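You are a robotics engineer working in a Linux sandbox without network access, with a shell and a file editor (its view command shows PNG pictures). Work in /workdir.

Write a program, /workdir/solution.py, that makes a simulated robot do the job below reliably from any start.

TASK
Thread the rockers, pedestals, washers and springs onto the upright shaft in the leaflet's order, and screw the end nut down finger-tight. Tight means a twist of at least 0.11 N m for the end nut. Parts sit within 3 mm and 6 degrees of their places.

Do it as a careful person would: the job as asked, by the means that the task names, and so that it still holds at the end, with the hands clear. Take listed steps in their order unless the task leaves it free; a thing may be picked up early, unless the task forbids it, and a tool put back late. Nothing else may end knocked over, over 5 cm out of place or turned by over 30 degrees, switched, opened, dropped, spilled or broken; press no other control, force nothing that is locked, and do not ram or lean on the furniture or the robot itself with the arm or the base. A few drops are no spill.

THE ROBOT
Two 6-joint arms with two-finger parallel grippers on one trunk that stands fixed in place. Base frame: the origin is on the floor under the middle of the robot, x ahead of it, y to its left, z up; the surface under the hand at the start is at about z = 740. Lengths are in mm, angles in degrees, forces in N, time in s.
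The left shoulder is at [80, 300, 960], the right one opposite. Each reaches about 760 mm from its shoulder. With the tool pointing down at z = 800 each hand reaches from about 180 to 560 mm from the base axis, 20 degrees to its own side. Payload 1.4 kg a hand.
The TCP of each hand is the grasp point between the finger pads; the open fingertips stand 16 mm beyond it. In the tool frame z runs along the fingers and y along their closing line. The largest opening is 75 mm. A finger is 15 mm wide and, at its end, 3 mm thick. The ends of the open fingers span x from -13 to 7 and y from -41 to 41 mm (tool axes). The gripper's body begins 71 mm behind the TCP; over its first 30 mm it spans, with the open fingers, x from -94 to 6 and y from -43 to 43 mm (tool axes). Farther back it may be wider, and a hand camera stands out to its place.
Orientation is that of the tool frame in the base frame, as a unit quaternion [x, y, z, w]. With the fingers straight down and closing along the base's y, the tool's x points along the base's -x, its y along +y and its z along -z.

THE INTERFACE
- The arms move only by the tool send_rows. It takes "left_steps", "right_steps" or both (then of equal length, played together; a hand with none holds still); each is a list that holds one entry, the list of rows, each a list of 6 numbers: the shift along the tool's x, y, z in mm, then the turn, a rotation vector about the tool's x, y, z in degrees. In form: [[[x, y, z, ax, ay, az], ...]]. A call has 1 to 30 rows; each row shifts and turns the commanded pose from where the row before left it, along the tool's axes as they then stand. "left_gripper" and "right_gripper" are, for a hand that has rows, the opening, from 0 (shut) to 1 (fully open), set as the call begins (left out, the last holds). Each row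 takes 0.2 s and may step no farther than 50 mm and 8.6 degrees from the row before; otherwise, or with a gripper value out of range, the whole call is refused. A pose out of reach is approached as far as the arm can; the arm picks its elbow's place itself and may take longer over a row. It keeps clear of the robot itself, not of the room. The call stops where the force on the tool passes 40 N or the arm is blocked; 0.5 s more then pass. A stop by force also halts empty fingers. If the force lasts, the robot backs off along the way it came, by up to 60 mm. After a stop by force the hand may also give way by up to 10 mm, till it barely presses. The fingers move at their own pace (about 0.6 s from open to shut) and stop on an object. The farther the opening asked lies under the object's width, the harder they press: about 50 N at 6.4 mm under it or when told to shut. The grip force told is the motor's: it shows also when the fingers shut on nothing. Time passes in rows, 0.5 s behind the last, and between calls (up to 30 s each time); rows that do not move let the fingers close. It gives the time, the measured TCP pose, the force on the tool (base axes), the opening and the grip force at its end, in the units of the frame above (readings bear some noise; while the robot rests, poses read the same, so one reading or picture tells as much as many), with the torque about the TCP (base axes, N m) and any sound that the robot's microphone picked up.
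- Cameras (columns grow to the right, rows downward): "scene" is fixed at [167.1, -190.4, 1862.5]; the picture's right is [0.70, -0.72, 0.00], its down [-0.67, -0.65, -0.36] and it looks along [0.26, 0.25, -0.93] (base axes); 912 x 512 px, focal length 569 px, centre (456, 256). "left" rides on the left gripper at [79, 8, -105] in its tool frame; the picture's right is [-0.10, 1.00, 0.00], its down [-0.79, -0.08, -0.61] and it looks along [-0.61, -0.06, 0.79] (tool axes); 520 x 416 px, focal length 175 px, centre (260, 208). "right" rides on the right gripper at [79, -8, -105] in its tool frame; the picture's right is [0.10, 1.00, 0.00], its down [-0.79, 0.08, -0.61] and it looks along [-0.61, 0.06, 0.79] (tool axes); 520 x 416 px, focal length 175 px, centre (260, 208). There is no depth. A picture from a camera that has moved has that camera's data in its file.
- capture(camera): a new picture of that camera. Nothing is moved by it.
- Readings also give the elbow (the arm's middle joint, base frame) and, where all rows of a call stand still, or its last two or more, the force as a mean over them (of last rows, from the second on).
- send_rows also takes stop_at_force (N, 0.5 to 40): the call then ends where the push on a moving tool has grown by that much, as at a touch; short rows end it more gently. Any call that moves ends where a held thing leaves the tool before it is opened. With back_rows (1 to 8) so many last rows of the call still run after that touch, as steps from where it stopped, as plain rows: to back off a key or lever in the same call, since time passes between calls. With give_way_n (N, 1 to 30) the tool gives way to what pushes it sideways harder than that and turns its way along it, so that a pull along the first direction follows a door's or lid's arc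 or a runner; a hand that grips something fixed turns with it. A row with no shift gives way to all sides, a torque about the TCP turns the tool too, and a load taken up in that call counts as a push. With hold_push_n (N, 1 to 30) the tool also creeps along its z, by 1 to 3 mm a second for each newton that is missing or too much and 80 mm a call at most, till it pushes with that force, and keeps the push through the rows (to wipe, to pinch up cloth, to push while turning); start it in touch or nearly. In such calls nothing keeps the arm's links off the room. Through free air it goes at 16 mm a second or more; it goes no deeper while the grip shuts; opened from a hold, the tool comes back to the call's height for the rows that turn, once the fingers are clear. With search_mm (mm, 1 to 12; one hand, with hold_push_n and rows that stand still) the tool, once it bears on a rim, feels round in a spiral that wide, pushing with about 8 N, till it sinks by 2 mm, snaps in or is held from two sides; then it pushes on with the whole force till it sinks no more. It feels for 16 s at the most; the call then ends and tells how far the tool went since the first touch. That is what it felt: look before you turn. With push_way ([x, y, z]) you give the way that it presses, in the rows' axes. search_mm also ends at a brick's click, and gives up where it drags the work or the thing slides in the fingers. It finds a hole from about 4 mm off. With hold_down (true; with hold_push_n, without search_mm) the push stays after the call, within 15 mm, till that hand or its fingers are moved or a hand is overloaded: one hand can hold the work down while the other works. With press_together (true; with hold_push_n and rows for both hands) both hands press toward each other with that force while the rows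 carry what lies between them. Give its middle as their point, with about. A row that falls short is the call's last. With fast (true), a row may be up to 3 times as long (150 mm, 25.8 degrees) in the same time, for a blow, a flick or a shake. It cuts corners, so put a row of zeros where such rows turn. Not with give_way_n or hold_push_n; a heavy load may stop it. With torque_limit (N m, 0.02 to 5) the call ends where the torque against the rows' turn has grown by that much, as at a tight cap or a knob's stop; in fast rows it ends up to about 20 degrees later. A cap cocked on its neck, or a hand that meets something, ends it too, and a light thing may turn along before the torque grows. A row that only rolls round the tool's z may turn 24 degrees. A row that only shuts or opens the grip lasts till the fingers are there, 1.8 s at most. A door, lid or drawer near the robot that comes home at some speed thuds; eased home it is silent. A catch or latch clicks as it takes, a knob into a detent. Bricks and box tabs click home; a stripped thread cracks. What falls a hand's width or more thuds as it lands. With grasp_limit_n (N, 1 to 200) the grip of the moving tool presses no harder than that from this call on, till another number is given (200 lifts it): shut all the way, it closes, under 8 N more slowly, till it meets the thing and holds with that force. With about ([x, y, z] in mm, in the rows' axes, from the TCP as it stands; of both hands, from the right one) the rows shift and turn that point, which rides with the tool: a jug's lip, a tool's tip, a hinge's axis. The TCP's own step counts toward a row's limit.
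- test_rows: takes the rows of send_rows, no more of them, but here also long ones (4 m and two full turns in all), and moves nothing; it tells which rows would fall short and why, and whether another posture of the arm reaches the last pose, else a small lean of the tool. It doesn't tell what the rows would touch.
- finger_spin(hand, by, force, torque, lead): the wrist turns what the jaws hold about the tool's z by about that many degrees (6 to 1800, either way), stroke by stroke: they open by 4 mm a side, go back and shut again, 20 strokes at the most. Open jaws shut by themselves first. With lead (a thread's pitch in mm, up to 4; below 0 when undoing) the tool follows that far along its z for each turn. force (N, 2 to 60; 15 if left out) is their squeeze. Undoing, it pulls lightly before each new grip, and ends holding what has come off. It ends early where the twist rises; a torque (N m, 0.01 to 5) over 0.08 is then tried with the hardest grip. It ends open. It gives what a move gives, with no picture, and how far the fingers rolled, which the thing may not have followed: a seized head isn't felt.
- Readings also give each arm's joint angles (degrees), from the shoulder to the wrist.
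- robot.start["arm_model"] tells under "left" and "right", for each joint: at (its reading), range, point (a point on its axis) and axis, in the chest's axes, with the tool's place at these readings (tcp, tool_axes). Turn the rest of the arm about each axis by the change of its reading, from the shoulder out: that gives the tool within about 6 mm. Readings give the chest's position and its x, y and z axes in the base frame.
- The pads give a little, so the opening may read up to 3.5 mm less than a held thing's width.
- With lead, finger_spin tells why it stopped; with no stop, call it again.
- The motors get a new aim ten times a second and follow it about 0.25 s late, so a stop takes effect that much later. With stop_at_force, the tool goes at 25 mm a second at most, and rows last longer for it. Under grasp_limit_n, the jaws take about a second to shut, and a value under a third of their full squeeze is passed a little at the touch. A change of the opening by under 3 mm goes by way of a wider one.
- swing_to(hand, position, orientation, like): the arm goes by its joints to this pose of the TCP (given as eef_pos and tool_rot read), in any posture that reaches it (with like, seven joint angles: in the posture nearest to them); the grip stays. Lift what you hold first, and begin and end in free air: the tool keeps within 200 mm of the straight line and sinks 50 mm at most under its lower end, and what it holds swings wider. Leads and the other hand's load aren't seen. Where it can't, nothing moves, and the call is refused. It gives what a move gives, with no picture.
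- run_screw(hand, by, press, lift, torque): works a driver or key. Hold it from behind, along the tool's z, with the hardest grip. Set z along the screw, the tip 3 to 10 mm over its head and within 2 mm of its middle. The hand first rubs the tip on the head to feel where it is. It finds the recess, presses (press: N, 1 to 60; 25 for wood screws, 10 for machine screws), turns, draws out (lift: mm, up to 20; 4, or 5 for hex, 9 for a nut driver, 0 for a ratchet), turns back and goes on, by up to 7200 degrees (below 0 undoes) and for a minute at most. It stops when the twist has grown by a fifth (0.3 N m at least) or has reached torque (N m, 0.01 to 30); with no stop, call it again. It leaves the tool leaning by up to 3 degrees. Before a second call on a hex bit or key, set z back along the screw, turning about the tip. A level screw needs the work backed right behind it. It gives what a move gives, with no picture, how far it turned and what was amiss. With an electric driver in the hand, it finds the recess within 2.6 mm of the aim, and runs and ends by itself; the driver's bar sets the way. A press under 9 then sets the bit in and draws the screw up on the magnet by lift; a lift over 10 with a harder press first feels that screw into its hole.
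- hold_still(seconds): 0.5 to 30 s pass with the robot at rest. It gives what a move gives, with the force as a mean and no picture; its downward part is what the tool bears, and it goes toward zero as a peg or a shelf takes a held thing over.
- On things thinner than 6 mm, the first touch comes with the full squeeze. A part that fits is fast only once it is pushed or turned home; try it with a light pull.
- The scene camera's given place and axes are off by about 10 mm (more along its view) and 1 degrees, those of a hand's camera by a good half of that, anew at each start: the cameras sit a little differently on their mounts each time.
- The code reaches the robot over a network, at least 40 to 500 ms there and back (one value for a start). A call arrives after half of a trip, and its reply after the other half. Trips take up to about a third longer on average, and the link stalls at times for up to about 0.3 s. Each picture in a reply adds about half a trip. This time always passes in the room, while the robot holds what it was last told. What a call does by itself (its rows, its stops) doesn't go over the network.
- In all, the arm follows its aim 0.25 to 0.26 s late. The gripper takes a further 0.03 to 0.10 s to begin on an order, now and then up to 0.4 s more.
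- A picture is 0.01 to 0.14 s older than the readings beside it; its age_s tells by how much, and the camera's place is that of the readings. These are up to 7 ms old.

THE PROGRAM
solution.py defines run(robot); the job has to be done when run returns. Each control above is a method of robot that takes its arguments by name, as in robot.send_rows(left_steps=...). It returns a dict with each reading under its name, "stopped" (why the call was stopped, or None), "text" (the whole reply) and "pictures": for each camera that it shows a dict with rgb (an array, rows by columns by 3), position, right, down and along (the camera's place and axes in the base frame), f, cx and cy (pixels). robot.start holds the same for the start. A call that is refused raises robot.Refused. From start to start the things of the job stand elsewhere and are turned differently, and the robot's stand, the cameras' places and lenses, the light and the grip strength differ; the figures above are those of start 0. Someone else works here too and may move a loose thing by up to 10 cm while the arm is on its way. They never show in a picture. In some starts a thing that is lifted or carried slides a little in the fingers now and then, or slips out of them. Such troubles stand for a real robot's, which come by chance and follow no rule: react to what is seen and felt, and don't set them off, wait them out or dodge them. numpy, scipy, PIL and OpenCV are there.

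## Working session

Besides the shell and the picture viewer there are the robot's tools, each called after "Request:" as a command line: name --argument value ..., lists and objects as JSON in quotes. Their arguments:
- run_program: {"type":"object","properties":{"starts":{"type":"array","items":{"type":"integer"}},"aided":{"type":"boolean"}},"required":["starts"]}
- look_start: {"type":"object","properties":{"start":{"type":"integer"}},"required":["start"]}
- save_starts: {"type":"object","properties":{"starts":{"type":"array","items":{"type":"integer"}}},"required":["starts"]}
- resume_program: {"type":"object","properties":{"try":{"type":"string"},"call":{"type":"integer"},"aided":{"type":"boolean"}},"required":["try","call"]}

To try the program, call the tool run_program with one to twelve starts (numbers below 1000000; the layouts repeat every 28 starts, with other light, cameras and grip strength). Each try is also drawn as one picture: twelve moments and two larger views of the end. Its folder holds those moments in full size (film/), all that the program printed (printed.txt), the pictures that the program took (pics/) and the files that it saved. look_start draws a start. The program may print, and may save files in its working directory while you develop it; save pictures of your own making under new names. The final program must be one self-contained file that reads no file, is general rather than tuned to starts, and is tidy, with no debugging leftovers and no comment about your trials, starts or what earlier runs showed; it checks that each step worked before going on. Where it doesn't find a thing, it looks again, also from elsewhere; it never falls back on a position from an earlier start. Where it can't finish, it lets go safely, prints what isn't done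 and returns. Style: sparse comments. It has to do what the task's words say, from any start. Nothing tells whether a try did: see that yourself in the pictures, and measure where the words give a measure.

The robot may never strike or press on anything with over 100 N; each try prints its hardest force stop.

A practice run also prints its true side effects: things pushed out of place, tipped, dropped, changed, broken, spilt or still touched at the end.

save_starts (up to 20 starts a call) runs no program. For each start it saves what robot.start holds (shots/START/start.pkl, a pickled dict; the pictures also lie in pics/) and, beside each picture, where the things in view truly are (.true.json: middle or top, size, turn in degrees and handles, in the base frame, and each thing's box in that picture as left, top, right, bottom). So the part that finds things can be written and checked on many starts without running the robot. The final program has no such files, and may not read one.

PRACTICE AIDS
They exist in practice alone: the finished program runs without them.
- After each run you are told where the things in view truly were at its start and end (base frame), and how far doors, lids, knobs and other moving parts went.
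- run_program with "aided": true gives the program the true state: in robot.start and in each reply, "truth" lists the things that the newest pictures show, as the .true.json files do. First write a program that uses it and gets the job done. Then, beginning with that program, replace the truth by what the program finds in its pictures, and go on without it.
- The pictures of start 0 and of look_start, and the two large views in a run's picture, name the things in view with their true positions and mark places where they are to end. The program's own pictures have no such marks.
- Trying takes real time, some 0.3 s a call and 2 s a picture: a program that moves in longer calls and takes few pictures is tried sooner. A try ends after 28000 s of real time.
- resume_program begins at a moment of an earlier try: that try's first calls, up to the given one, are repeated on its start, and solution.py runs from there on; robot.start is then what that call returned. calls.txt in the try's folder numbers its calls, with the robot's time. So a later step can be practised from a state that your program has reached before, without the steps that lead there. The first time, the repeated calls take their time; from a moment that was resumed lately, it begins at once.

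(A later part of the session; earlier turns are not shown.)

```bash
cd /workdir && cat src/i_nut.py src/j_job.py src/z_run.py
```

```text
# ---------------------------------------------------------------- screwing

class Spanner:
    """Turns the nut with the fingers from the side, one flat at a stroke."""
    GRASP, TILT, ADVANCE = Grasp((0, 0), 0, 19, 7.0), 56, 0.22

    def __init__(self, planner, arm, nut, shift):
        self.bench, self.arm, self.nut, self.shift = planner.bench, arm, nut, shift
        middles = arm.side * np.arange(-70.0, 11, 5)
        rating = np.min([planner.at_shaft(arm, self.GRASP, middles + turn, TIP - 6, self.TILT) for turn in (-32, 32)], 0)
        self.start = middles[rating.argmax()] + 30
        self.heading = self.first_flats

    @property
    def first_flats(self):
        """The heading that lays the pads on two flats with the most of a stroke ahead."""
        return self.start + 12 - (self.start + 12 - yaw_of(self.nut.R)) % 60

    @property
    def height(self):
        """How far the nut still has to go."""
        return self.nut.t[2] - SHOULDER

    def rise(self, by):
        self.nut.t[2] = np.clip(self.nut.t[2] + by, SHOULDER, TIP - 3)

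    def pose(self, down=0.0, ahead=0.0):
        return self.GRASP.pose(self.nut.t + self.shift - down * UP, self.heading + ahead, self.TILT)

    def swing(self, heading, down=0.0):
        turn = heading - self.heading
        self.arm.go(*(self.pose(down, ahead) for ahead in np.linspace(0, turn, int(abs(turn) / 8) + 2)[1:]))
        self.heading = heading

    def measure(self, gain):
        view = self.arm.look()
        seen = max((view.track(self.nut.shape, yawed(self.heading), self.nut.t + self.shift + up * UP, [0.7, 0.7, 0.6, 0.5, 0.5, 3])
                    for up in (-2.7, 0, 2.7)), key=lambda seen: seen.support)
        print("  nut s%.2f %.1f %.1f" % (seen.support, self.nut.t[2], seen.t[2]))  # dbg
        if seen.support > 0.4:
            self.rise(gain * (seen.t[2] - self.nut.t[2]))

    def take(self, force):
        """Shuts the fingers on two flats: neither on the flange below them nor on the bare tip."""
        for _ in range(5):
            self.arm.settle(*self.pose(), (2, 2, 1.2))
            width = self.arm.grip(0, force)
            if 16.5 < width < 22.3:
                return True
            print("  take", width, self.arm.miss(*self.pose())[:3])  # dbg
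            self.arm.grip(36)
            self.rise(2.0 if width > 19 else -2.5)
            self.arm.go(self.pose())
        return False

    def stroke(self, step):
        """Turns on by a flat at most; true if the nut stays behind and forces the jaws apart."""
        arm, end = self.arm, self.start - 60
        widths, stuck = [arm.width], False
        while self.heading > end + 1 and not stuck:
            self.swing(max(self.heading - step, end), 4.0 * (self.height > 7))
            widths.append(arm.width)
            stuck = max(min(widths) + 0.8, 19.9) < arm.width < 22.6
        print("  stroke", widths, "%.1f" % self.nut.t[2], arm.miss(*self.pose())[:3], stuck)  # dbg
        self.nut.R = yawed(heading_of(arm.pose[1]) + 10 if stuck else self.heading)
        arm.grip(36)
        self.rise(-self.ADVANCE)
        return stuck

    def run(self):
        """Runs the nut down lightly and tightens it; false if there is no nut to grip."""
        arm, firmly = self.arm, 0
        self.bench.travel(arm, *backed(*self.pose(), 50, 26), 36)
        arm.go(backed(*self.pose(), 0, 26))
        arm.lower(*self.pose())
        for count in range(90):
            if count % 5 == 4:
                self.measure(0.35)
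            if not self.take(SNUG if firmly else LIGHT):
                return False
            stuck = self.stroke(6 if firmly else 15 if self.height < 3.5 or count > 30 else 30)
            if stuck and firmly:
                self.measure(0.5)
                if self.height < 4:
                    return True
            firmly = 3 if stuck else max(firmly - 1, 0)
            self.swing(self.first_flats)
        raise Trouble("the nut doesn't run down")


# ---------------------------------------------------------------- the job

PAST_SHOULDER = SHOULDER - 5.5


class Job(Handler):
    """Threads the parts onto the shaft and screws the nut down."""

    def __init__(self, robot):
        super().__init__(robot)
        self.failures = (Trouble, robot.Refused)
        self.shift = np.zeros(3)

    def on_shaft(self, z, yaw, aside=0.0):
        """The tool's pose with the held part on the shaft's line, as far as the hand has seen or felt that line."""
        return holding(self.load, yawed(yaw), self.bench.on_axis(z) + self.shift + aside)

    def ways(self, yaw):
        """Ahead of the hand and to its left."""
        return yawed(yaw + self.plan.grasp.heading).T[:2]

    @property
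    def off_line(self):
        return (self.carried - self.bench.fixture.t - self.shift) * [1, 1, 0]

    @property
    def threaded(self):
        return self.load.name != "nut" and norm(self.off_line) < 8 and self.carried[2] < PAST_SHOULDER

    def aim(self, yaw):
        """Corrects the part's place in the fingers, and the shaft's line sideways, by a picture."""
        bench, view, across = self.bench, self.arm.look(), self.ways(yaw)[1]
        self.survey.learn(view, self.load)
        self.check_load(view)
        fixture = bench.fixture
        seen = view.track(fixture.shape, fixture.R, fixture.t, [3, 3, 2, 0.3, 0.3, 0.5], bench.screens(view, fixture, self.load))
        if seen.support > 0.4:
            tip = seen.t + (TIP - TABLE) * seen.R[:, 2]
            self.shift = self.shift + across * ((tip - fixture.t - self.shift) @ across)
        print("  seen s%.2f" % seen.support, self.ways(yaw) @ self.shift)  # dbg

    def touch(self, z, yaw, aside):
        """Pushes the held part sideways; returns how far from the shaft's line it gets."""
        self.arm.go(self.on_shaft(z, yaw, aside), step=7)
        self.check_grip()
        return self.off_line @ unit(aside)

    def feel(self, z, yaw, reach):
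        """Touches the shaft with the bore from four sides and aims at the middle; returns the play."""
        plays, before = [], self.shift
        for way in self.ways(yaw):
            for _ in range(2):
                one, other = (self.touch(z, yaw, side * reach * way) for side in (1, -1))
                print("  feel %.1f %.1f z%.1f" % (one, other, self.carried[2]))  # dbg
                if one + other < 1.15 * reach:
                    self.shift = self.shift + way * np.clip((one - other) / 2, -6, 6)
                if abs(one - other) < 9:
                    break
            else:
                self.shift = before
                return FREE
            plays.append(one + other)
        return max(plays)

    def centre(self, z, yaw, within=0.8, tries=3):
        self.arm.go(self.on_shaft(z, yaw), step=8)
        self.arm.settle(*self.on_shaft(z, yaw), (within, within, FREE), tries)
        self.check_grip()
        if norm(self.off_line) > 5 or norm(self.shift) > 10:
            raise Trouble(f"the {self.load.kind} doesn't keep to the shaft's line")

    def press(self, z, yaw, passed):
        """Pushes the part down past a height. While it is blocked, it is drawn across the aim under that push."""
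        lead = -0.7 * self.ways(yaw)[0]
        for deeper in range(6):
            self.arm.go(self.on_shaft(z - 1.5 * deeper, yaw, lead), step=2 if deeper else 5)
            self.check_grip()
            print("  press %.1f" % self.carried[2], self.ways(yaw) @ self.off_line)  # dbg
            if self.carried[2] < passed:
                return True
            lead = lead - 4 * unit(self.off_line)
        return False

    def come_over(self, yaw):
        """Carries the part to just over the tip."""
        self.shift = np.zeros(3)
        over = self.on_shaft(OVER_TIP + 2, yaw)
        self.bench.travel(self.arm, *backed(*over, 55, 0), load=self.load)
        self.check_grip()
        self.arm.go(over, step=20)
        self.aim(yaw)

    def pass_shoulder(self, yaw):
        """Lowers the bore around the thin tip, centres it by touch and takes it past the shoulder."""
        arm, z = self.arm, SHOULDER + 6
        passed = max(PAST_SHOULDER, self.bench.top + 3)
        self.centre(TIP + 14, yaw, 1.2, 2)
        for attempt in range(3):
            arm.go(self.on_shaft(z, yaw), step=6)
            print("  low %.1f" % self.carried[2])  # dbg
            if self.feel(z, yaw, 13) < 15:
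                self.centre(z, yaw)
                if self.press(SHOULDER - 14, yaw, passed + attempt * (passed > PAST_SHOULDER)):
                    return
                arm.go(self.on_shaft(z + 8, yaw), step=8)
        raise Trouble(f"the {self.load.kind} doesn't go onto the shaft")

    def engage(self, yaw):
        """Takes the whole bore onto the shaft. Where it binds, a light grip and a shake let it straighten."""
        z = max(SHOULDER - self.load.shape.height - 16, self.planner.turning_height)
        for _ in range(3):
            self.arm.go(self.on_shaft(z, yaw), step=8)
            print("  engage %.1f" % (self.carried[2] - z))  # dbg
            if self.carried[2] < z + 11:
                return
            self.arm.grip(0, LIGHT)
            self.feel(self.carried[2] - 8, yaw, 8)
        raise Trouble(f"the {self.load.kind} binds on the shaft")

    def pivot(self, yaw, tilt):
        """Leans the hand back about the pads, with the part on the shaft, to clear the shaft or to reach farther."""
        arm, load, z, tips = self.arm, self.load, self.planner.pivot_height, self.plan.grasp.tips
        p, R = self.on_shaft(z, yaw)
        arm.go((p, R), step=10)
        arm.grip(0, LIGHT)
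        pads = R.T @ (self.bench.on_axis(z + (max(tips, 0) + min(load.shape.height, tips + 16)) / 2) + self.shift - p)
        swing, path = about(np.array([0.0, 1.0, 0.0]), (tilt - tilt_of(R)) / 5), []
        for _ in range(5):
            load.R, load.t = swing @ load.R, pads + swing @ (load.t - pads)
            path.append(self.on_shaft(z, yaw))
        arm.go(*path)
        arm.settle(*path[-1], (FREE, FREE, FREE), 2)
        self.plan = replace(self.plan, tilt=tilt)

    def slide_down(self, first, last, tilt):
        """Brings the part down the shaft onto the stack, and turns it to its place on the way."""
        arm, top, low = self.arm, self.bench.top, self.planner.turning_height
        end = top + (5 if self.load.name == "washer" else 0.5)
        if self.load.name != "washer":
            self.engage(first)
        if tilt > self.plan.tilt:
            self.pivot(first, tilt)
        if top < SHOULDER - 10:
            way = [self.on_shaft(z, first) for z in np.arange(self.carried[2] - 10, low, -12)]
            arm.go(*way, *(self.on_shaft(low, yaw) for yaw in np.linspace(first, last, int(abs(last - first) / 5) + 2)))
            arm.trim(*self.on_shaft(low, last), (0, 0, 1))
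            arm.go(self.on_shaft(end, last), step=5)
            arm.settle(*self.on_shaft(end, last), (FREE, FREE, 3), 2)
        print("  seat %.1f" % (self.carried[2] - top))  # dbg

    def set_nut(self, yaw):
        """Finds the tip by touching it with the nut's flange, and lowers the nut over it."""
        arm, ways = self.arm, self.ways(yaw)
        beside = self.on_shaft(TIP - 11, yaw, -32 * ways[0])
        arm.go(self.on_shaft(TIP + 18, yaw, -32 * ways[0]), beside, step=12)
        arm.settle(*beside, (1, 1, 2))
        for _ in range(3):
            nearer = 18.4 - self.touch(TIP - 11, yaw, -10 * ways[0])
            print("  flange %.1f z%.1f" % (nearer, self.carried[2]))  # dbg
            if SHOULDER + 1.5 < self.carried[2] < TIP - 3.5:
                break
            arm.trim(*beside, (0, 0, 0.8))
            arm.go(beside)
        arm.go(beside, self.on_shaft(TIP + 18, yaw, -32 * ways[0]), step=12)
        line = self.shift + nearer * (abs(nearer) < 5.5) * ways[0]
        for hop in ([0, 0], [-1.5, 0], [1.5, 0], [0, 1.5], [0, -1.5], [-3, 0], [3, 0]):
            self.shift = line
            arm.go(self.on_shaft(TIP + 18, yaw), step=12)
            self.aim(yaw)
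            self.shift = self.shift + hop @ ways
            self.centre(TIP + 7, yaw, 0.6)
            self.press(TIP - 14, yaw, TIP - 4.5)
            if self.feel(TIP - 14, yaw, 7) < 4.5 and self.carried[2] < TIP - 4:
                return self.centre(TIP - 12, yaw)
        raise Trouble("the nut doesn't go onto the tip")

    @property
    def held(self):
        p, R = self.arm.pose
        return replace(self.load, R=R @ self.load.R, t=p + R @ self.load.t)

    def sight(self, part, turns=(0, -7, 7, -14, 14)):
        """Looks at a part on the shaft, and measures it against the shaft and the parts below it."""
        view, below, foot = self.arm.look(), self.bench.assembly(part), self.bench.fixture.t
        base = view.track(below, UPRIGHT, foot + self.shift, [2.5, 2.5, 2.5, 0.3, 0.3, 0.3], [(part.shape, part.R, part.t)])
        # A rocker's ends stand out in front of the fingers.
        view.blind[:] = False
        screens = [(below, base.R, base.t), (make_hand(self.arm.width), *view.tool[::-1])]
        t = base.t + (part.t[2] - TABLE) * base.R[:, 2]
        tries = [view.track(part.shape, yawed(turn) @ part.R, t, [0.4, 0.4, 1.5, 0.8, 0.8, spin_of(part, 2.5)], screens)
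                 for turn in (turns if part.shape.period else (0,))]
        seen = max(tries, key=lambda seen: seen.support + view.bears_out(part.shape, seen.R, seen.t, screens)
                   - 0.008 * abs(yaw_of(seen.R @ part.R.T)))
        print(" ", part.kind, "s%.2f" % seen.support, "b%.2f" % base.support, base.t - foot, seen.t - t, "%.1f" % self.skew(seen), "was %.1f" % self.skew(part))  # dbg
        return seen

    def skew(self, part):
        return wrap(yaw_of(part.R) - self.planner.target_yaw)

    def align(self):
        """Turns the held part on the stack until a picture shows it pointing as in the leaflet."""
        arm, load = self.arm, self.load
        for _ in range(3):
            seen = self.sight(self.held)
            if seen.support > 0.4:
                R = arm.pose[1]
                load.R = R.T @ yawed(self.skew(seen) - self.skew(self.held)) @ R @ load.R
            if abs(self.skew(self.held)) < 1.8:
                return
            self.shift = self.shift + self.off_line
            end = self.on_shaft(self.bench.top + 0.5, self.planner.target_yaw)
            arm.go(end, step=5)
            arm.settle(*end, (FREE, FREE, FREE), 2)
            self.check_grip()

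    def release(self):
        """Leaves the held part on the shaft."""
        part = self.held
        part.R, part.t = yawed(yaw_of(part.R)), self.bench.on_axis(part.t[2] if part.name == "nut" else self.bench.top)
        self.bench.stack.append(part)
        self.load = None
        self.arm.let_go(self.plan.grasp.opening + 8)
        p, R = self.arm.pose
        self.arm.go((p + 12 * UP, R), self.arm.eased(p + 26 * UP, R), step=20)

    def withdraw(self, up=0.0):
        """Backs the hand away, if it is at the shaft."""
        p, R = self.arm.pose
        if norm((p - self.bench.fixture.t)[:2]) < 60:
            way = [self.arm.eased(*backed(p, R, back, up + rise)) for back, rise in ((25, 6), (55, 14), (65, 45))]
            with suppress(Trouble):
                self.arm.go(backed(p, R, 0, up + 0.5), *way, step=20)

    def thread(self):
        """Takes the held part over the tip and leaves it on the stack."""
        plan = self.plan
        first, last, tilt = self.planner.course(plan.arm, self.load.name, plan.grasp, plan.tilt)[1]
        self.come_over(first)
        if self.load.name == "nut":
            self.set_nut(first)
        else:
            self.pass_shoulder(first)
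            self.slide_down(first, last, tilt)
        if self.load.name == "rocker":
            self.align()
        self.release()

    def grasp_on(self, part):
        """The pose for taking a part of the stack as it was held."""
        grasp = self.plan.grasp
        return grasp.pose(part.t + self.shift, yaw_of(part.R), grasp.clearing_tilt(part.t[2], self.plan.tilt))

    def examine(self, part):
        """The sightings of the top part in two pictures, or in one if that shows it in its place."""
        arm, (p, R) = self.arm, self.grasp_on(part)
        if norm(arm.pose[0] - p) > 50:
            self.withdraw()
            self.bench.travel(arm, *arm.eased(*backed(p, R, 55, 40)), self.plan.grasp.opening + 8)
            arm.go(arm.eased(*backed(p, R, 0, 26)))
        sightings = []
        for back in (0, 25):
            if back:
                arm.go(arm.eased(*backed(p, R, back, 40)))
            seen = self.sight(part, np.arange(-35, 36, 7))
            if seen.support > 0.45:
                sightings.append(seen)
                if not self.askew(seen):
                    break
        return sightings

    def askew(self, part):
        return part.shape.period and abs(self.skew(part)) > (3.6 if part.name == "rocker" else 4.5)

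    def retake(self, part):
        arm, (p, R) = self.arm, self.grasp_on(part)
        arm.go((p + 26 * UP, R), step=12)
        arm.lower(p, R)
        arm.settle(p, R, (1.3, 1.3, 1.5))
        arm.grip(0, SNUG if part.name == "rocker" else FIRM)
        self.load = replace(self.bench.stack.pop(), R=R.T @ part.R, t=R.T @ (part.t + self.shift - p))
        self.check_grip()

    def square(self):
        """Checks the top part, and takes it again if it doesn't point as in the leaflet."""
        stack = self.bench.stack
        for _ in range(3):
            part, sightings = stack[-1], self.examine(stack[-1])
            if len(sightings) < 2 or not self.askew(sightings[1]) or abs(np.diff([*map(self.skew, sightings)])) > 4:
                break
            part.R = yawed(yaw_of(sightings[1].R))
            self.retake(part)
            self.align()
            self.release()
        self.withdraw()
        if not sightings and part.name != "washer" and self.survey.seek(replace(part, t=self.bench.on_axis(TABLE))):
            raise Trouble(f"the {stack.pop().kind} has fallen beside the shaft")

    def screw(self):
        self.withdraw()
        found = Spanner(self.planner, self.arm, self.bench.stack[-1], self.shift).run()
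        self.arm.grip(45, 200)
        self.withdraw(26)
        if not found:
            self.survey.seek(self.bench.stack.pop())
            raise Trouble("the nut is not on the tip")

    def recover(self, regrip):
        """Gets the hand clear after trouble, and finds a part that has left it."""
        bench, arm, load = self.bench, self.arm, self.load
        p, R = arm.pose
        near = norm((p - bench.fixture.t)[:2]) < 45
        if load is None:
            if near or p[2] < TABLE + 60:
                arm.let_go(max(arm.width, self.plan.grasp.opening))
                self.withdraw(26) if near else arm.go((p + HOVER * UP, R))
        elif self.threaded:
            self.release()
        elif self.empty:
            self.load = None
            arm.grip(self.plan.grasp.opening)
            self.withdraw(26) if near else arm.go((p + max(TABLE + HOVER - p[2], 1) * UP, R))
            if not self.survey.seek(replace(load, t=np.r_[p[:2], TABLE])) and near and load.name != "nut":
                bench.stack.append(replace(load, R=yawed(yaw_of(R @ load.R)), t=bench.on_axis(bench.top)))
        else:
            arm.go((p + max((OVER_TIP + 4 if near else TABLE + HOVER) - self.carried[2], 1) * UP, R), step=8)
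            if regrip:
                self.put_back()

    @contextmanager
    def guard(self, attempt):
        """Lets a step fail, and makes ready for the next attempt."""
        try:
            yield
        except self.failures as trouble:
            print("trouble:", str(trouble)[:120])
            if self.plan is not None:
                with suppress(*self.failures):
                    self.recover(attempt % 3 == 2)

    def gather(self):
        """Brings nearer, while the shaft is still bare, what the stack would put out of reach."""
        for attempt in range(10):
            parts = self.planner.stranded()
            with self.guard(attempt):
                if self.load is not None:
                    self.put_back()
                elif parts:
                    self.handle(parts, attempt, threading=False)
                else:
                    return

    def fit(self, kind):
        """Gets one more part onto the stack."""
        count, self.planner.tried = len(self.bench.stack), []
        for attempt in range(16):
            with self.guard(attempt):
                if len(self.bench.stack) == count and self.load is None:
                    self.fetch(kind, attempt)
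                if self.load is not None:
                    self.thread()
                if len(self.bench.stack) > count:
                    return self.screw() if kind == "nut" else self.square()
        raise Trouble(f"the {kind} is not in its place")

    def retire(self):
        """Puts down what is still held, and takes both hands away."""
        if self.load is not None:
            with suppress(*self.failures):
                self.put_back()
        for arm in self.bench.arms:
            with suppress(*self.failures):
                self.bench.park(arm)

    def run(self):
        done = 0
        try:
            self.survey.run()
            print("missing", self.survey.missing())  # dbg
            self.gather()
            for kind in ORDER:
                self.fit(kind)
                done += 1
        except self.failures as trouble:
            print(f"Stopped: {trouble}. Not done: {', '.join(ORDER[done:])}.")
        self.retire()


def run(robot):
    Job(robot).run()
```

```bash
cd /workdir && cat src/c_view.py src/d_arm.py
```

```text
# ---------------------------------------------------------------- pictures

def ramp(value, low, high):
    return np.clip((value - low) / (high - low), 0, 1)


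def blur(image, sigma):
    return cv2.GaussianBlur(image, (0, 0), sigma)


def crests(rows):
    """One at the local maxima along each row, and less beside them."""
    return rows / np.maximum(cv2.dilate(rows, np.ones((1, 5), np.uint8)), 1e-6)


@dataclass(eq=False)
class Sighting:
    """A shape's pose in one view, with the picture's edges that bear it out."""
    view: "View"
    shape: Shape
    R: np.ndarray
    t: np.ndarray
    points: np.ndarray = None
    normals: np.ndarray = None
    pixels: np.ndarray = None
    weights: np.ndarray = None
    support: float = 0.0

    @property
    def name(self):
        return self.shape.name


class View:
    """One picture of a hand's camera; its arm sets the pose."""

    def __init__(self, picture, arm, joints):
        self.arm, self.joints, self.slack = arm, joints, np.zeros(6)
        self.eye = self.R = self.tool = self.motion = self.table = self.rates = None
        self.f, self.centre = picture["f"], np.array([picture["cx"], picture["cy"]])
        self.rgb = np.asarray(picture["rgb"], np.uint8)
        self.size = np.array(self.rgb.shape[1::-1])
        self.blind = np.zeros(self.rgb.shape[:2], bool)
        red, green, blue = cv2.split(blur(self.rgb.astype(np.float32), 0.6))
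        self.contrast = np.dstack([(red + green + blue) / 3, 2 * blur(red - blue, 0.6),
                                   3 * blur(green - (red + blue) / 2, 0.6)])

    def project(self, points):
        d = (points - self.eye) @ self.R
        return self.centre + self.f * d[..., :2] / np.maximum(d[..., 2:], 1e-3), d[..., 2]

    def on_plane(self, pixels, z):
        rays = np.concatenate([(pixels - self.centre) / self.f, np.ones_like(pixels[..., :1])], -1) @ self.R.T
        return self.eye + rays * ((z - self.eye[2]) / np.minimum(rays[..., 2], -1e-3))[..., None]

    def sample(self, image, pixels):
        at = np.clip(pixels - 0.5, -5, 2000).astype(np.float32)
        return cv2.remap(image, at[..., 0], at[..., 1], cv2.INTER_LINEAR, borderMode=cv2.BORDER_REPLICATE)

    def shows(self, points):
        pixels, depth = self.project(points)
        inside = ((pixels > 3) & (pixels < self.size - 3)).all(-1) & (depth > 20)
        index = np.where(inside[..., None], pixels, 0).astype(int)
        return inside & ~self.blind[index[..., 1], index[..., 0]]

    def mask(self, shape, R, t, margin):
        cover = shape.paint(self, R, t, np.zeros(2), self.size)
        return cv2.dilate(cover, np.ones((2 * margin + 1,) * 2, np.uint8)) > 0

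    def read_colours(self):
        """Rates each pixel for each material, by its colour against the table's."""
        red, green, blue = cv2.split(np.log(blur(self.rgb.astype(np.float32), 0.7) + 8))
        tint = np.dstack([red - blue, green - (red + blue) / 2])
        spots = self.on_plane(np.dstack(np.meshgrid(*map(np.arange, self.size))) + 0.5, TABLE)
        near = (np.abs(spots[..., :2] - [500, 0]) < [260, 520]).all(-1) & ~self.blind
        candidates = tint[near if near.sum() > 500 else ~self.blind]
        warmer = candidates[candidates[:, 0] > np.percentile(candidates[:, 0], 85) - 0.17]
        tint -= np.median(warmer, 0)
        plain = ((np.abs(tint) < [0.13, 0.05]).all(-1) & ~self.blind).astype(np.float32)
        small = cv2.resize(np.dstack([tint[..., 0] * plain, plain]), None, fx=0.25, fy=0.25,
                           interpolation=cv2.INTER_AREA)
        drift = cv2.resize(blur(small, 5), tuple(self.size))
        a, b = tint[..., 0] - drift[..., 0] / (drift[..., 1] + 0.05), tint[..., 1]
        yellow = ramp(b / np.maximum(a, 0.05), 0.25, 0.32)
        rates = {STEEL: ramp(-a, 0.07, 0.17) * ramp(b, 0.15, 0.08),
                 GREEN: ramp(b - 0.5 * np.maximum(a, 0), 0.03, 0.13),
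                 WARM: ramp(a, 0.06, 0.16),
                 COPPER: ramp(a, 0.25, 0.4) * (1 - yellow),
                 BRASS: ramp(a, 0.1, 0.25) * yellow}
        self.table = (1 - np.max(list(rates.values()), 0)) * ~self.blind
        self.rates = {material: (2 * rate - 1) * ~self.blind for material, rate in rates.items()}

    def window(self, shape, R, t, pad):
        pixels, depth = self.project(shape.points @ R.T + t)
        low = np.clip(pixels.min(0) - pad, 0, self.size).astype(int)
        high = np.clip(pixels.max(0) + pad + 1, 0, self.size).astype(int)
        if depth.min() < 10 or (high - low).min() <= 2 * pad:
            return None
        return low, high - low, np.s_[low[1]:high[1], low[0]:high[0]]

    def judge(self, shape, R, t):
        """Agreement of colours: as a sum, as a mean, the table's share around, and the share in sight."""
        window = self.window(shape, R, t, 5)
        if window is None:
            return 0.0, -1.0, 0.0, 0.0
        corner, size, cut = window
        image, seen = shape.paint(self, R, t, corner, size), ~self.blind[cut]
        total = sum(self.rates[m][cut][image == m].sum() for m in self.rates)
        near, far = (cv2.dilate(image, np.ones((n, n), np.uint8)) > least for n, least in ((5, 0), (9, ANY)))
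        around = self.table[cut][far & ~near].sum() / max((far & ~near & seen).sum(), 1)
        body = np.vstack([p for m, p in zip(shape.materials, shape.pieces) if m != ANY])
        return total, total / max(((image > ANY) & seen).sum(), 1), around, self.shows(body @ R.T + t).mean()

    def slide(self, shape, R, t, reach):
        """Best agreement of colours as the shape slides over the picture, and the shift in pixels."""
        window = self.window(shape, R, t, 1)
        if window is None:
            return -np.inf, np.zeros(2)
        corner, size, _ = window
        image = shape.paint(self, R, t, corner, size)
        low, high = np.maximum(corner - reach, 0), np.minimum(corner + size + reach, self.size)
        score = sum(cv2.matchTemplate(self.rates[m][low[1]:high[1], low[0]:high[0]],
                                      (image == m).astype(np.float32), cv2.TM_CCORR)
                    for m in self.rates if m in shape.materials or any(m == mark[0] for mark in shape.marks))
        _, best, _, at = cv2.minMaxLoc(score)
        return best, low + at - corner

    def brightness(self, points):
        return np.log(np.median(self.sample(self.contrast, self.project(points)[0][None])[0, :, 0]) + 8)

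    def gradient(self, points, normals):
        """How far a point's image moves along its normal as the point moves."""
        pixels, depth = self.project(points)
        return (np.c_[self.f * normals, -((pixels - self.centre) * normals).sum(1)] / depth[:, None]) @ self.R.T

    def slopes(self, pixels, normals, reach):
        """Steps of half a pixel along each normal, and the relative contrast at them."""
        span = np.ceil(reach + 2)
        steps = np.arange(-span, span + 0.01, 0.5)
        profile = self.sample(self.contrast, pixels[:, None] + steps[:, None] * normals[:, None])
        return steps[2:-2], norm(profile[:, 3:-1] - profile[:, 1:-3]) / (profile[..., :1].mean(1) + 14)

    def match(self, pixels, normals, reach):
        """Distance to the likeliest edge along each normal, and how distinct that edge is."""
        steps, slope = self.slopes(pixels, normals, reach)
        before, peak, after = slope[:, :-2], slope[:, 1:-1], slope[:, 2:]
        at = steps[1:-1] + np.clip(0.25 * (after - before) / np.maximum(2 * peak - before - after, 1e-6), -0.3, 0.3)
        distinct = np.where((peak >= before) & (peak > after), peak ** 2 / (peak ** 2 + 0.06 ** 2), 0)
        best = np.arange(len(pixels)), (distinct * np.sqrt(peak) * np.exp(-1.5 * (at / reach) ** 2)).argmax(1)
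        return at[best], distinct[best]

    def vote(self, pixels, normals, J):
        """The move, within twice the leeway, that lays the most points on edges."""
        _, sizes, ways = np.linalg.svd(J / np.sqrt(len(J)), full_matrices=False)
        counts = np.minimum(np.ceil(3.5 * sizes[:3]), [12, 12, 5]).astype(int)
        moves = np.column_stack(grid(*(np.linspace(-2, 2, 2 * n + 1) for n in counts))) @ ways[:3]
        offsets = np.clip(moves @ J.T, -20, 20)
        steps, slope = self.slopes(pixels, normals, np.abs(offsets).max())
        strength = crests(slope) ** 3 * slope ** 2 / (slope ** 2 + 0.08 ** 2)
        votes = strength[np.arange(len(J)), np.round(2 * (offsets - steps[0])).astype(int)].mean(1)
        return moves[(votes - 0.01 * norm(moves) ** 2).argmax()]

    def outline(self, shape, R, t, screens, gap):
        """The shape's edges that nothing hides: points, normals, pixels, and how a shift or turn moves them."""
        points, normals = shape.edges(self, R, t, gap)
        placed = points @ R.T + t
        free = self.shows(placed)
        for screen, Rs, ts in screens:
            free &= ~screen.hides(Rs.T @ (self.eye - ts), (placed - ts) @ Rs, 1.0)
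        points, normals, placed = points[free], normals[free], placed[free]
        J = self.gradient(placed, normals)
        return points, normals, self.project(placed)[0], np.c_[J, np.radians(np.cross(placed - t, J))]

    def track(self, shape, R, t, spread, screens=(), axes=np.eye(3), reaches=(2.5, 2.0, 1.5)):
        """Moves a shape onto the picture's edges. spread: leeway in mm and degrees along the given axes."""
        seen = Sighting(self, shape, R, t)
        basis = np.kron(np.eye(2), axes) * spread
        move = np.zeros(6)
        for reach in (None, *reaches):
            points, normals, pixels, J = self.outline(shape, seen.R, seen.t, screens, 2.0 if reach else 3.0)
            if len(points) < 8:
                return Sighting(self, shape, R, t)
            J = J @ basis
            if reach is None:
                move += self.vote(pixels, normals, J)
            else:
                offset, distinct = self.match(pixels, normals, reach)
                # Rounded edges look a little smaller than they are.
                offset += 0.17 * np.sign(((pixels - self.project(seen.t + seen.R @ shape.middle)[0]) * normals).sum(1))
                step, trust = np.zeros(6), 4 * min(1, 30 / len(points))
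                for _ in range(4):
                    weights = trust * distinct / (1 + ((offset - J @ step) / (0.35 * reach)) ** 2)
                    step = np.linalg.solve((J.T * weights) @ J + np.eye(6), (J.T * weights) @ offset - move)
                move += step
                seen.points, seen.normals, seen.weights = points, normals, weights
                seen.pixels = pixels + offset[:, None] * normals
                seen.support = (distinct * (np.abs(offset - J @ step) < 1)).mean()
            seen.R, seen.t = rotation((basis @ move)[3:]) @ R, t + (basis @ move)[:3]
        return seen

    def bears_out(self, shape, R, t, screens):
        """How well the picture shows those edges that tell a shape's turn, faint ones too."""
        _, normals, pixels, J = self.outline(shape, R, t, screens, 1.5)
        if len(pixels) < 8:
            return 0.0
        steps, slope = self.slopes(pixels, normals, 2)
        along = self.slopes(pixels, normals[:, ::-1] * [1, -1], 2)[1][:, steps == 0]
        strength = crests(slope) ** 6 * slope ** 2 / (slope ** 2 + 0.03 ** 2 + (1.5 * along) ** 2)
        strength = (strength * np.exp(-0.5 * (steps / 1.2) ** 2)).max(1)
        return np.average(strength, weights=np.clip(np.abs(J[:, 5]), 0.01, 0.6))

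    def seeds(self, materials, scale):
        """Places on the table where a patch of these materials of about this size stands out."""
        cell = max(3, scale / 4)
        x, y = np.meshgrid(np.arange(180, 860, cell), np.arange(-680, 680, cell))
        spots = np.dstack([x, y, np.full(x.shape, TABLE + 10)])
        sharp = self.shows(spots) & (norm(spots - self.eye) < min(2.6 * (self.eye[2] - TABLE), 300 + 22 * scale))
        rate = np.max([self.rates[m] for m in materials], 0)
        patch = np.maximum(self.sample(rate, self.project(spots)[0]), 0) * sharp
        peak = blur(patch, scale / cell) - blur(patch, 2.2 * scale / cell)
        found = (peak == cv2.dilate(peak, np.ones((7, 7), np.uint8))) & (peak > 0.13)
        table = blur(self.sample(self.table, self.project(spots)[0]) * sharp, 3 * scale / cell)
        return spots[found & (table > 0.15)]

    def place(self, shape, spot, reach):
        """The best match of a shape near a spot on the table."""
        shift = int(reach * self.f / self.project(spot)[1]) + 2

        def attempt(yaw):
            R = yawed(yaw)
            t = np.r_[(spot - R @ shape.middle)[:2], TABLE + 8]
            score, moved = self.slide(shape, R, t - 8 * UP, shift)
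            return score, yaw, R, self.on_plane(self.project(t)[0] + moved, t[2]) - 8 * UP

        step = min(20, 1000 / shape.radius)
        best = max((attempt(yaw) for yaw in np.arange(0, max(shape.period, 1), step)), key=lambda a: a[0])
        for part in (2, 4) if shape.period else ():
            best = max([best] + [attempt(best[1] + way * step / part) for way in (-1, 1)], key=lambda a: a[0])
        return best[0], best[2], best[3]

    def detect(self, names):
        """Everything in the picture that matches one of these shapes."""
        found, taken = [], np.zeros_like(self.blind)
        seeds = {seed: self.seeds(*seed) for seed in set(SEEDS.values())}
        for shape in map(SHAPES.get, names):
            for spot in seeds[SEEDS[family(shape.name)]]:
                score, R, t = self.place(shape, spot, 0.55 * min(shape.radius, 130))
                if score > 8:
                    _, mean, around, share = self.judge(shape, R, t)
                    if mean > 0.35 and around > 0.55 and share > 0.65:
                        found.append((score, shape, R, t))
        sightings = []
        for _, shape, R, t in sorted(found, key=lambda f: -f[0]):
            cover = self.mask(shape, R, t, 0)
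            if taken[cover].mean() < 0.35:
                leeway = 3 + shape.radius / 20
                seen = self.track(shape, R, t, [leeway, leeway, 1, 1, 1, 8])
                if seen.support > 0.3:
                    taken |= cover
                    sightings.append(seen)
        return sightings


SEEDS = {"fixture": ((STEEL,), 36), "rack": ((WARM,), 22), "rocker": ((STEEL, COPPER), 12),
         "pedestal": ((STEEL, COPPER), 12), "spring": ((GREEN,), 9), "washer": ((COPPER,), 11), "nut": ((BRASS,), 8)}


# ---------------------------------------------------------------- arms

FINGER = np.array([[4, 2, 12.5, 2.5], [-4, 2, 12.5, 2.5], [4, 3, 4, 4], [-8, 3, 4, 4], [4, 5, -8, 6], [-15, 5, -8, 6],
                   [2, 8, -24, 9], [-23, 8, -24, 9], [-2, 12, -46, 14], [-34, 12, -46, 14]], float)
BODY = np.array([[-80, 29, -85, 15], [-80, -29, -85, 15], [-80, 0, -85, 15], [-8, 29, -85, 15], [-8, -29, -85, 15],
                 [-44, 0, -112, 48], [-44, 0, -150, 42], [35, 0, -125, 20], [72, 10, -118, 24], [72, -10, -118, 24]], float)
FULL_OPENING = 75.0
WAIST_PLAY = 0.13
SAG = np.array([0, 0.35, 0.1, 1.0, 1.0, 0]) / 300
MOST_BIAS = np.array([9, 9, 18, 4, 4, 4])


def axes_of(picture):
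    return Rotation.from_matrix(np.c_[picture["right"], picture["down"], picture["along"]]).as_matrix()


class Arm:
    """One arm. Poses are true ones: the readings are corrected by the errors that the survey finds."""

    def __init__(self, robot, name):
        start = robot.start
        self.robot, self.name, self.side = robot, name, 1 if name == "left" else -1
        self.chain = Chain(start["arm_model"][name], np.array(start["chest position"]))
        self.error = np.zeros(16)
        self.offsets, self.base, self.camera_shift, self.camera_turn, self.softness = np.split(self.error, [6, 9, 12, 15])
        self.waist = self.chain.at[0]
        self.take(start)
        p, R = self.aim = self.reading
        picture = start["pictures"][name]
        self.eye, self.lens = R.T @ (picture["position"] - p), R.T @ axes_of(picture)
        self.bias, self.astray = np.zeros(6), False

    def take(self, reply):
        self.width = reply[self.name + "_gripper_width"]
        self.read(np.array(reply[self.name + "_eef_pos"]), Rotation.from_quat(reply[self.name + "_tool_rot"]).as_matrix())

    def read(self, p, R):
        self.reading, self.motors = (p, R), self.chain.solve(p, R)
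        self.waist = np.clip(self.waist, self.motors[0] - WAIST_PLAY, self.motors[0] + WAIST_PLAY)

    def sag(self, q):
        """How far the hand's weight usually bends each joint, beyond what it does at the start."""
        def levers(q):
            p, R, points, axes = self.chain.frames(q)
            return (np.cross(UP, (p + R @ [-30, 0, -110])[..., None, :] - points) * axes).sum(-1)
        return SAG * (levers(q) - levers(self.chain.at))

    def drift(self, q):
        return self.offsets + (1 + self.softness) * self.sag(q)

    @property
    def joints(self):
        return np.r_[self.waist, self.motors[1:]] + self.drift(self.motors)

    @property
    def pose(self):
        return self.place(self.joints)

    def place(self, q):
        p, R = self.chain.pose(q)
        return p + self.base, R

    def solve(self, p, R):
        return self.chain.solve(p - self.base, R)

    def margin(self, q):
        return np.minimum(self.chain.margin(q), self.chain.margin(q - self.offsets))

    def eased(self, p, R):
        """A pose at the same place, turned as little as will keep the joints off their ends."""
        turn, lean = grid(np.arange(-32, 33, 4), [0, -4, 4])
        axes = tool(heading_of(R) + turn, tilt_of(R) + lean)
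        cramped = np.maximum(4 - self.margin(self.solve(p, axes)), 0)
        return p, axes[(np.abs(turn) + 4 * np.abs(lean) + 10 * cramped).argmin()]

    def spheres(self, q, width):
        """Centres and radii of spheres that cover the fingers, the hand, the wrist and the forearm."""
        p, R, points, _ = self.chain.frames(q)
        fingers = np.concatenate([FINGER, FINGER * [1, -1, 1, 1]])
        spread = np.sign(fingers[:, 1:2]) * [0, 0.5, 0] * np.asarray(width, float)[..., None, None]
        elbow, bend, motor = (points[..., i, :] for i in (2, 3, 4))
        wrist = p + R @ self.chain.R.T @ (self.chain.wrist - self.chain.tcp)
        links = [wrist, 1.5 * motor - 0.5 * wrist] + [bend + share * (elbow - bend) for share in (0, 0.25, 0.5)]
        hand = [p[..., None, :] + local @ np.swapaxes(R, -1, -2) for local in (fingers[:, :3] + spread, BODY[:, :3])]
        return (np.concatenate(hand + [np.stack(links, -2)], -2) + self.base,
                np.r_[fingers[:, 3], BODY[:, 3], 40, 42, 52, 45, 45])

    def locate(self, view):
        """Sets the view's pose, and how that changes with this arm's errors."""
        p, R, points, axes = self.chain.frames(view.joints + self.drift(view.joints))
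        eye = p + R @ (self.eye + self.camera_shift)
        view.eye = eye + self.base + view.slack[:3]
        view.R = rotation(view.slack[3:]) @ R @ rotation(self.camera_turn) @ self.lens
        view.tool = p + self.base, R
        by_joint = np.c_[np.radians(np.cross(axes, eye - points)), axes].T
        view.motion = np.c_[by_joint, np.eye(6, 3), np.kron(np.eye(2), R), by_joint @ self.sag(view.joints)]

    def look(self, picture=None):
        picture = picture or self.robot.capture(camera=self.name)["pictures"][self.name]
        R = axes_of(picture) @ self.lens.T
        self.read(picture["position"] - R @ self.eye, R)
        view = View(picture, self, np.r_[self.waist, self.motors[1:]])
        self.locate(view)
        view.blind = view.mask(make_hand(self.width), *view.tool[::-1], 4 if self.error.any() else 8)
        return view

    def send(self, poses, step, opening=None, **options):
        """Plays rows through poses as the arm reads them; returns why it stopped, if it did."""
        rows = []
        for p, R in poses:
            p0, R0 = self.aim
            turn = turn_of(R0.T @ R)
            n = int(max(norm(p - p0) / step, norm(turn) / 8.4)) + 1
            rows += [np.r_[(R0 @ rotation(turn * k / n)).T @ (p - p0) / n, turn / n].tolist() for k in range(n)]
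            self.aim = p, R
        if opening is not None:
            options[self.name + "_gripper"] = float(np.clip(opening / FULL_OPENING, 0, 1))
        for first in range(0, len(rows), 30):
            reply = self.robot.send_rows(**{self.name + "_steps": [rows[first:first + 30]]}, **options)
            self.take(reply)
            if reply["stopped"] or "out of reach" in reply["text"]:
                short = norm(self.aim[0] - self.reading[0]) > 25
                self.aim, self.bias, self.astray = self.reading, np.zeros(6), True
                return reply["stopped"] or ("it fell short" if short else None)
        return None

    def rest(self, seconds):
        self.take(self.robot.hold_still(seconds=seconds))

    def anchor(self):
        """Makes the commanded pose known again, which a stop or a row out of reach leaves in doubt."""
        self.rest(0.5)
        p, R = self.aim = self.reading
        self.astray = False
        with suppress(self.robot.Refused):
            self.take(self.robot.swing_to(hand=self.name, position=p.tolist(), like=np.insert(self.motors, 2, 0).tolist(),
                                          orientation=Rotation.from_matrix(R).as_quat().tolist()))

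    def command(self, p, R):
        q = self.solve(p, R)
        p, R = self.chain.pose(q - self.drift(q))
        return p + self.bias[:3], rotation(self.bias[3:]) @ R

    def go(self, *poses, step=25.0, **options):
        """Straight moves through true poses."""
        stopped = self.send([self.command(p, R) for p, R in poses], step, **options)
        if stopped:
            raise Trouble(f"the {self.name} arm stopped: {stopped}")

    def sweep(self, path, step=36.0, **options):
        """A move through joint angles, from free air."""
        if self.astray:
            self.anchor()
        dense = np.vstack([np.linspace(a, b, 40) for a, b in zip(path, path[1:])])
        dense -= self.drift(dense)
        p, R = self.chain.pose(dense)
        turns = norm(turn_of(np.swapaxes(R[:-1], 1, 2) @ R[1:]))
        # Quick joints set the hand swinging, the more so the straighter the elbow is.
        bends = np.abs(np.diff(dense, axis=0))[:, 1:4].max(1) / np.clip(dense[1:, 2] / 12, 2, 7)
        rows = np.r_[0, np.cumsum(np.max([norm(np.diff(p, axis=0)) / step, turns / 7.5, bends], 0)) + 1e-6]
        marks = np.r_[np.linspace(0, rows[-1], int(rows[-1]) + 2)[1:-1], max(rows[-1] - 0.25, 0), rows[-1]]
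        q = np.stack([np.interp(np.sort(marks), rows, column) for column in dense.T], -1)
        self.bias = np.zeros(6)
        stopped = self.send(zip(*self.chain.pose(q)), 49.0, **options)
        if stopped:
            raise Trouble(f"the {self.name} arm stopped: {stopped}")
        swings = dense[:, 0] - dense[-1, 0]
        for swing in swings[np.abs(swings) > 1][-1:]:
            self.waist = self.motors[0] + WAIST_PLAY * np.sign(swing)

    def miss(self, p, R):
        here, axes = self.pose
        return np.r_[p - here, turn_of(R @ axes.T)]

    def trim(self, p, R, axes=(1, 1, 1)):
        """Leads the command by what the soft joints fall short of this pose."""
        gain = np.r_[0.85 * np.array(axes), 0.6, 0.6, 0.6]
        self.bias = np.clip(self.bias + gain * self.miss(p, R), -MOST_BIAS, MOST_BIAS)

    def settle(self, p, R, within, tries=3):
        """Creeps up to a pose; an axis with an infinite tolerance is left alone."""
        for _ in range(tries):
            miss = self.miss(p, R)
            if (np.abs(miss[:3]) < within).all() and norm(miss[3:]) < 1.2:
                break
            self.trim(p, R, np.isfinite(within))
            self.go((p, R), step=5)

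    def lower(self, p, R, height=14.0):
        """Comes down to a pose, the last part slowly and with the joints' lag allowed for."""
        self.go((p + (height + 8) * UP, R), (p + height * UP, R), step=16)
        self.trim(p + height * UP, R)
        self.go((p, R), step=5)

    def grip(self, opening, force=None):
        options = {} if force is None else {"grasp_limit_n": force}
        self.send([self.aim], 1.0, opening, **options)
        return self.width

    def let_go(self, opening):
        """Eases the joints first, so that the hand doesn't spring aside as it opens."""
        self.bias = np.zeros(6)
        self.send([self.reading], 8.0)
        self.grip(opening, 200)
```

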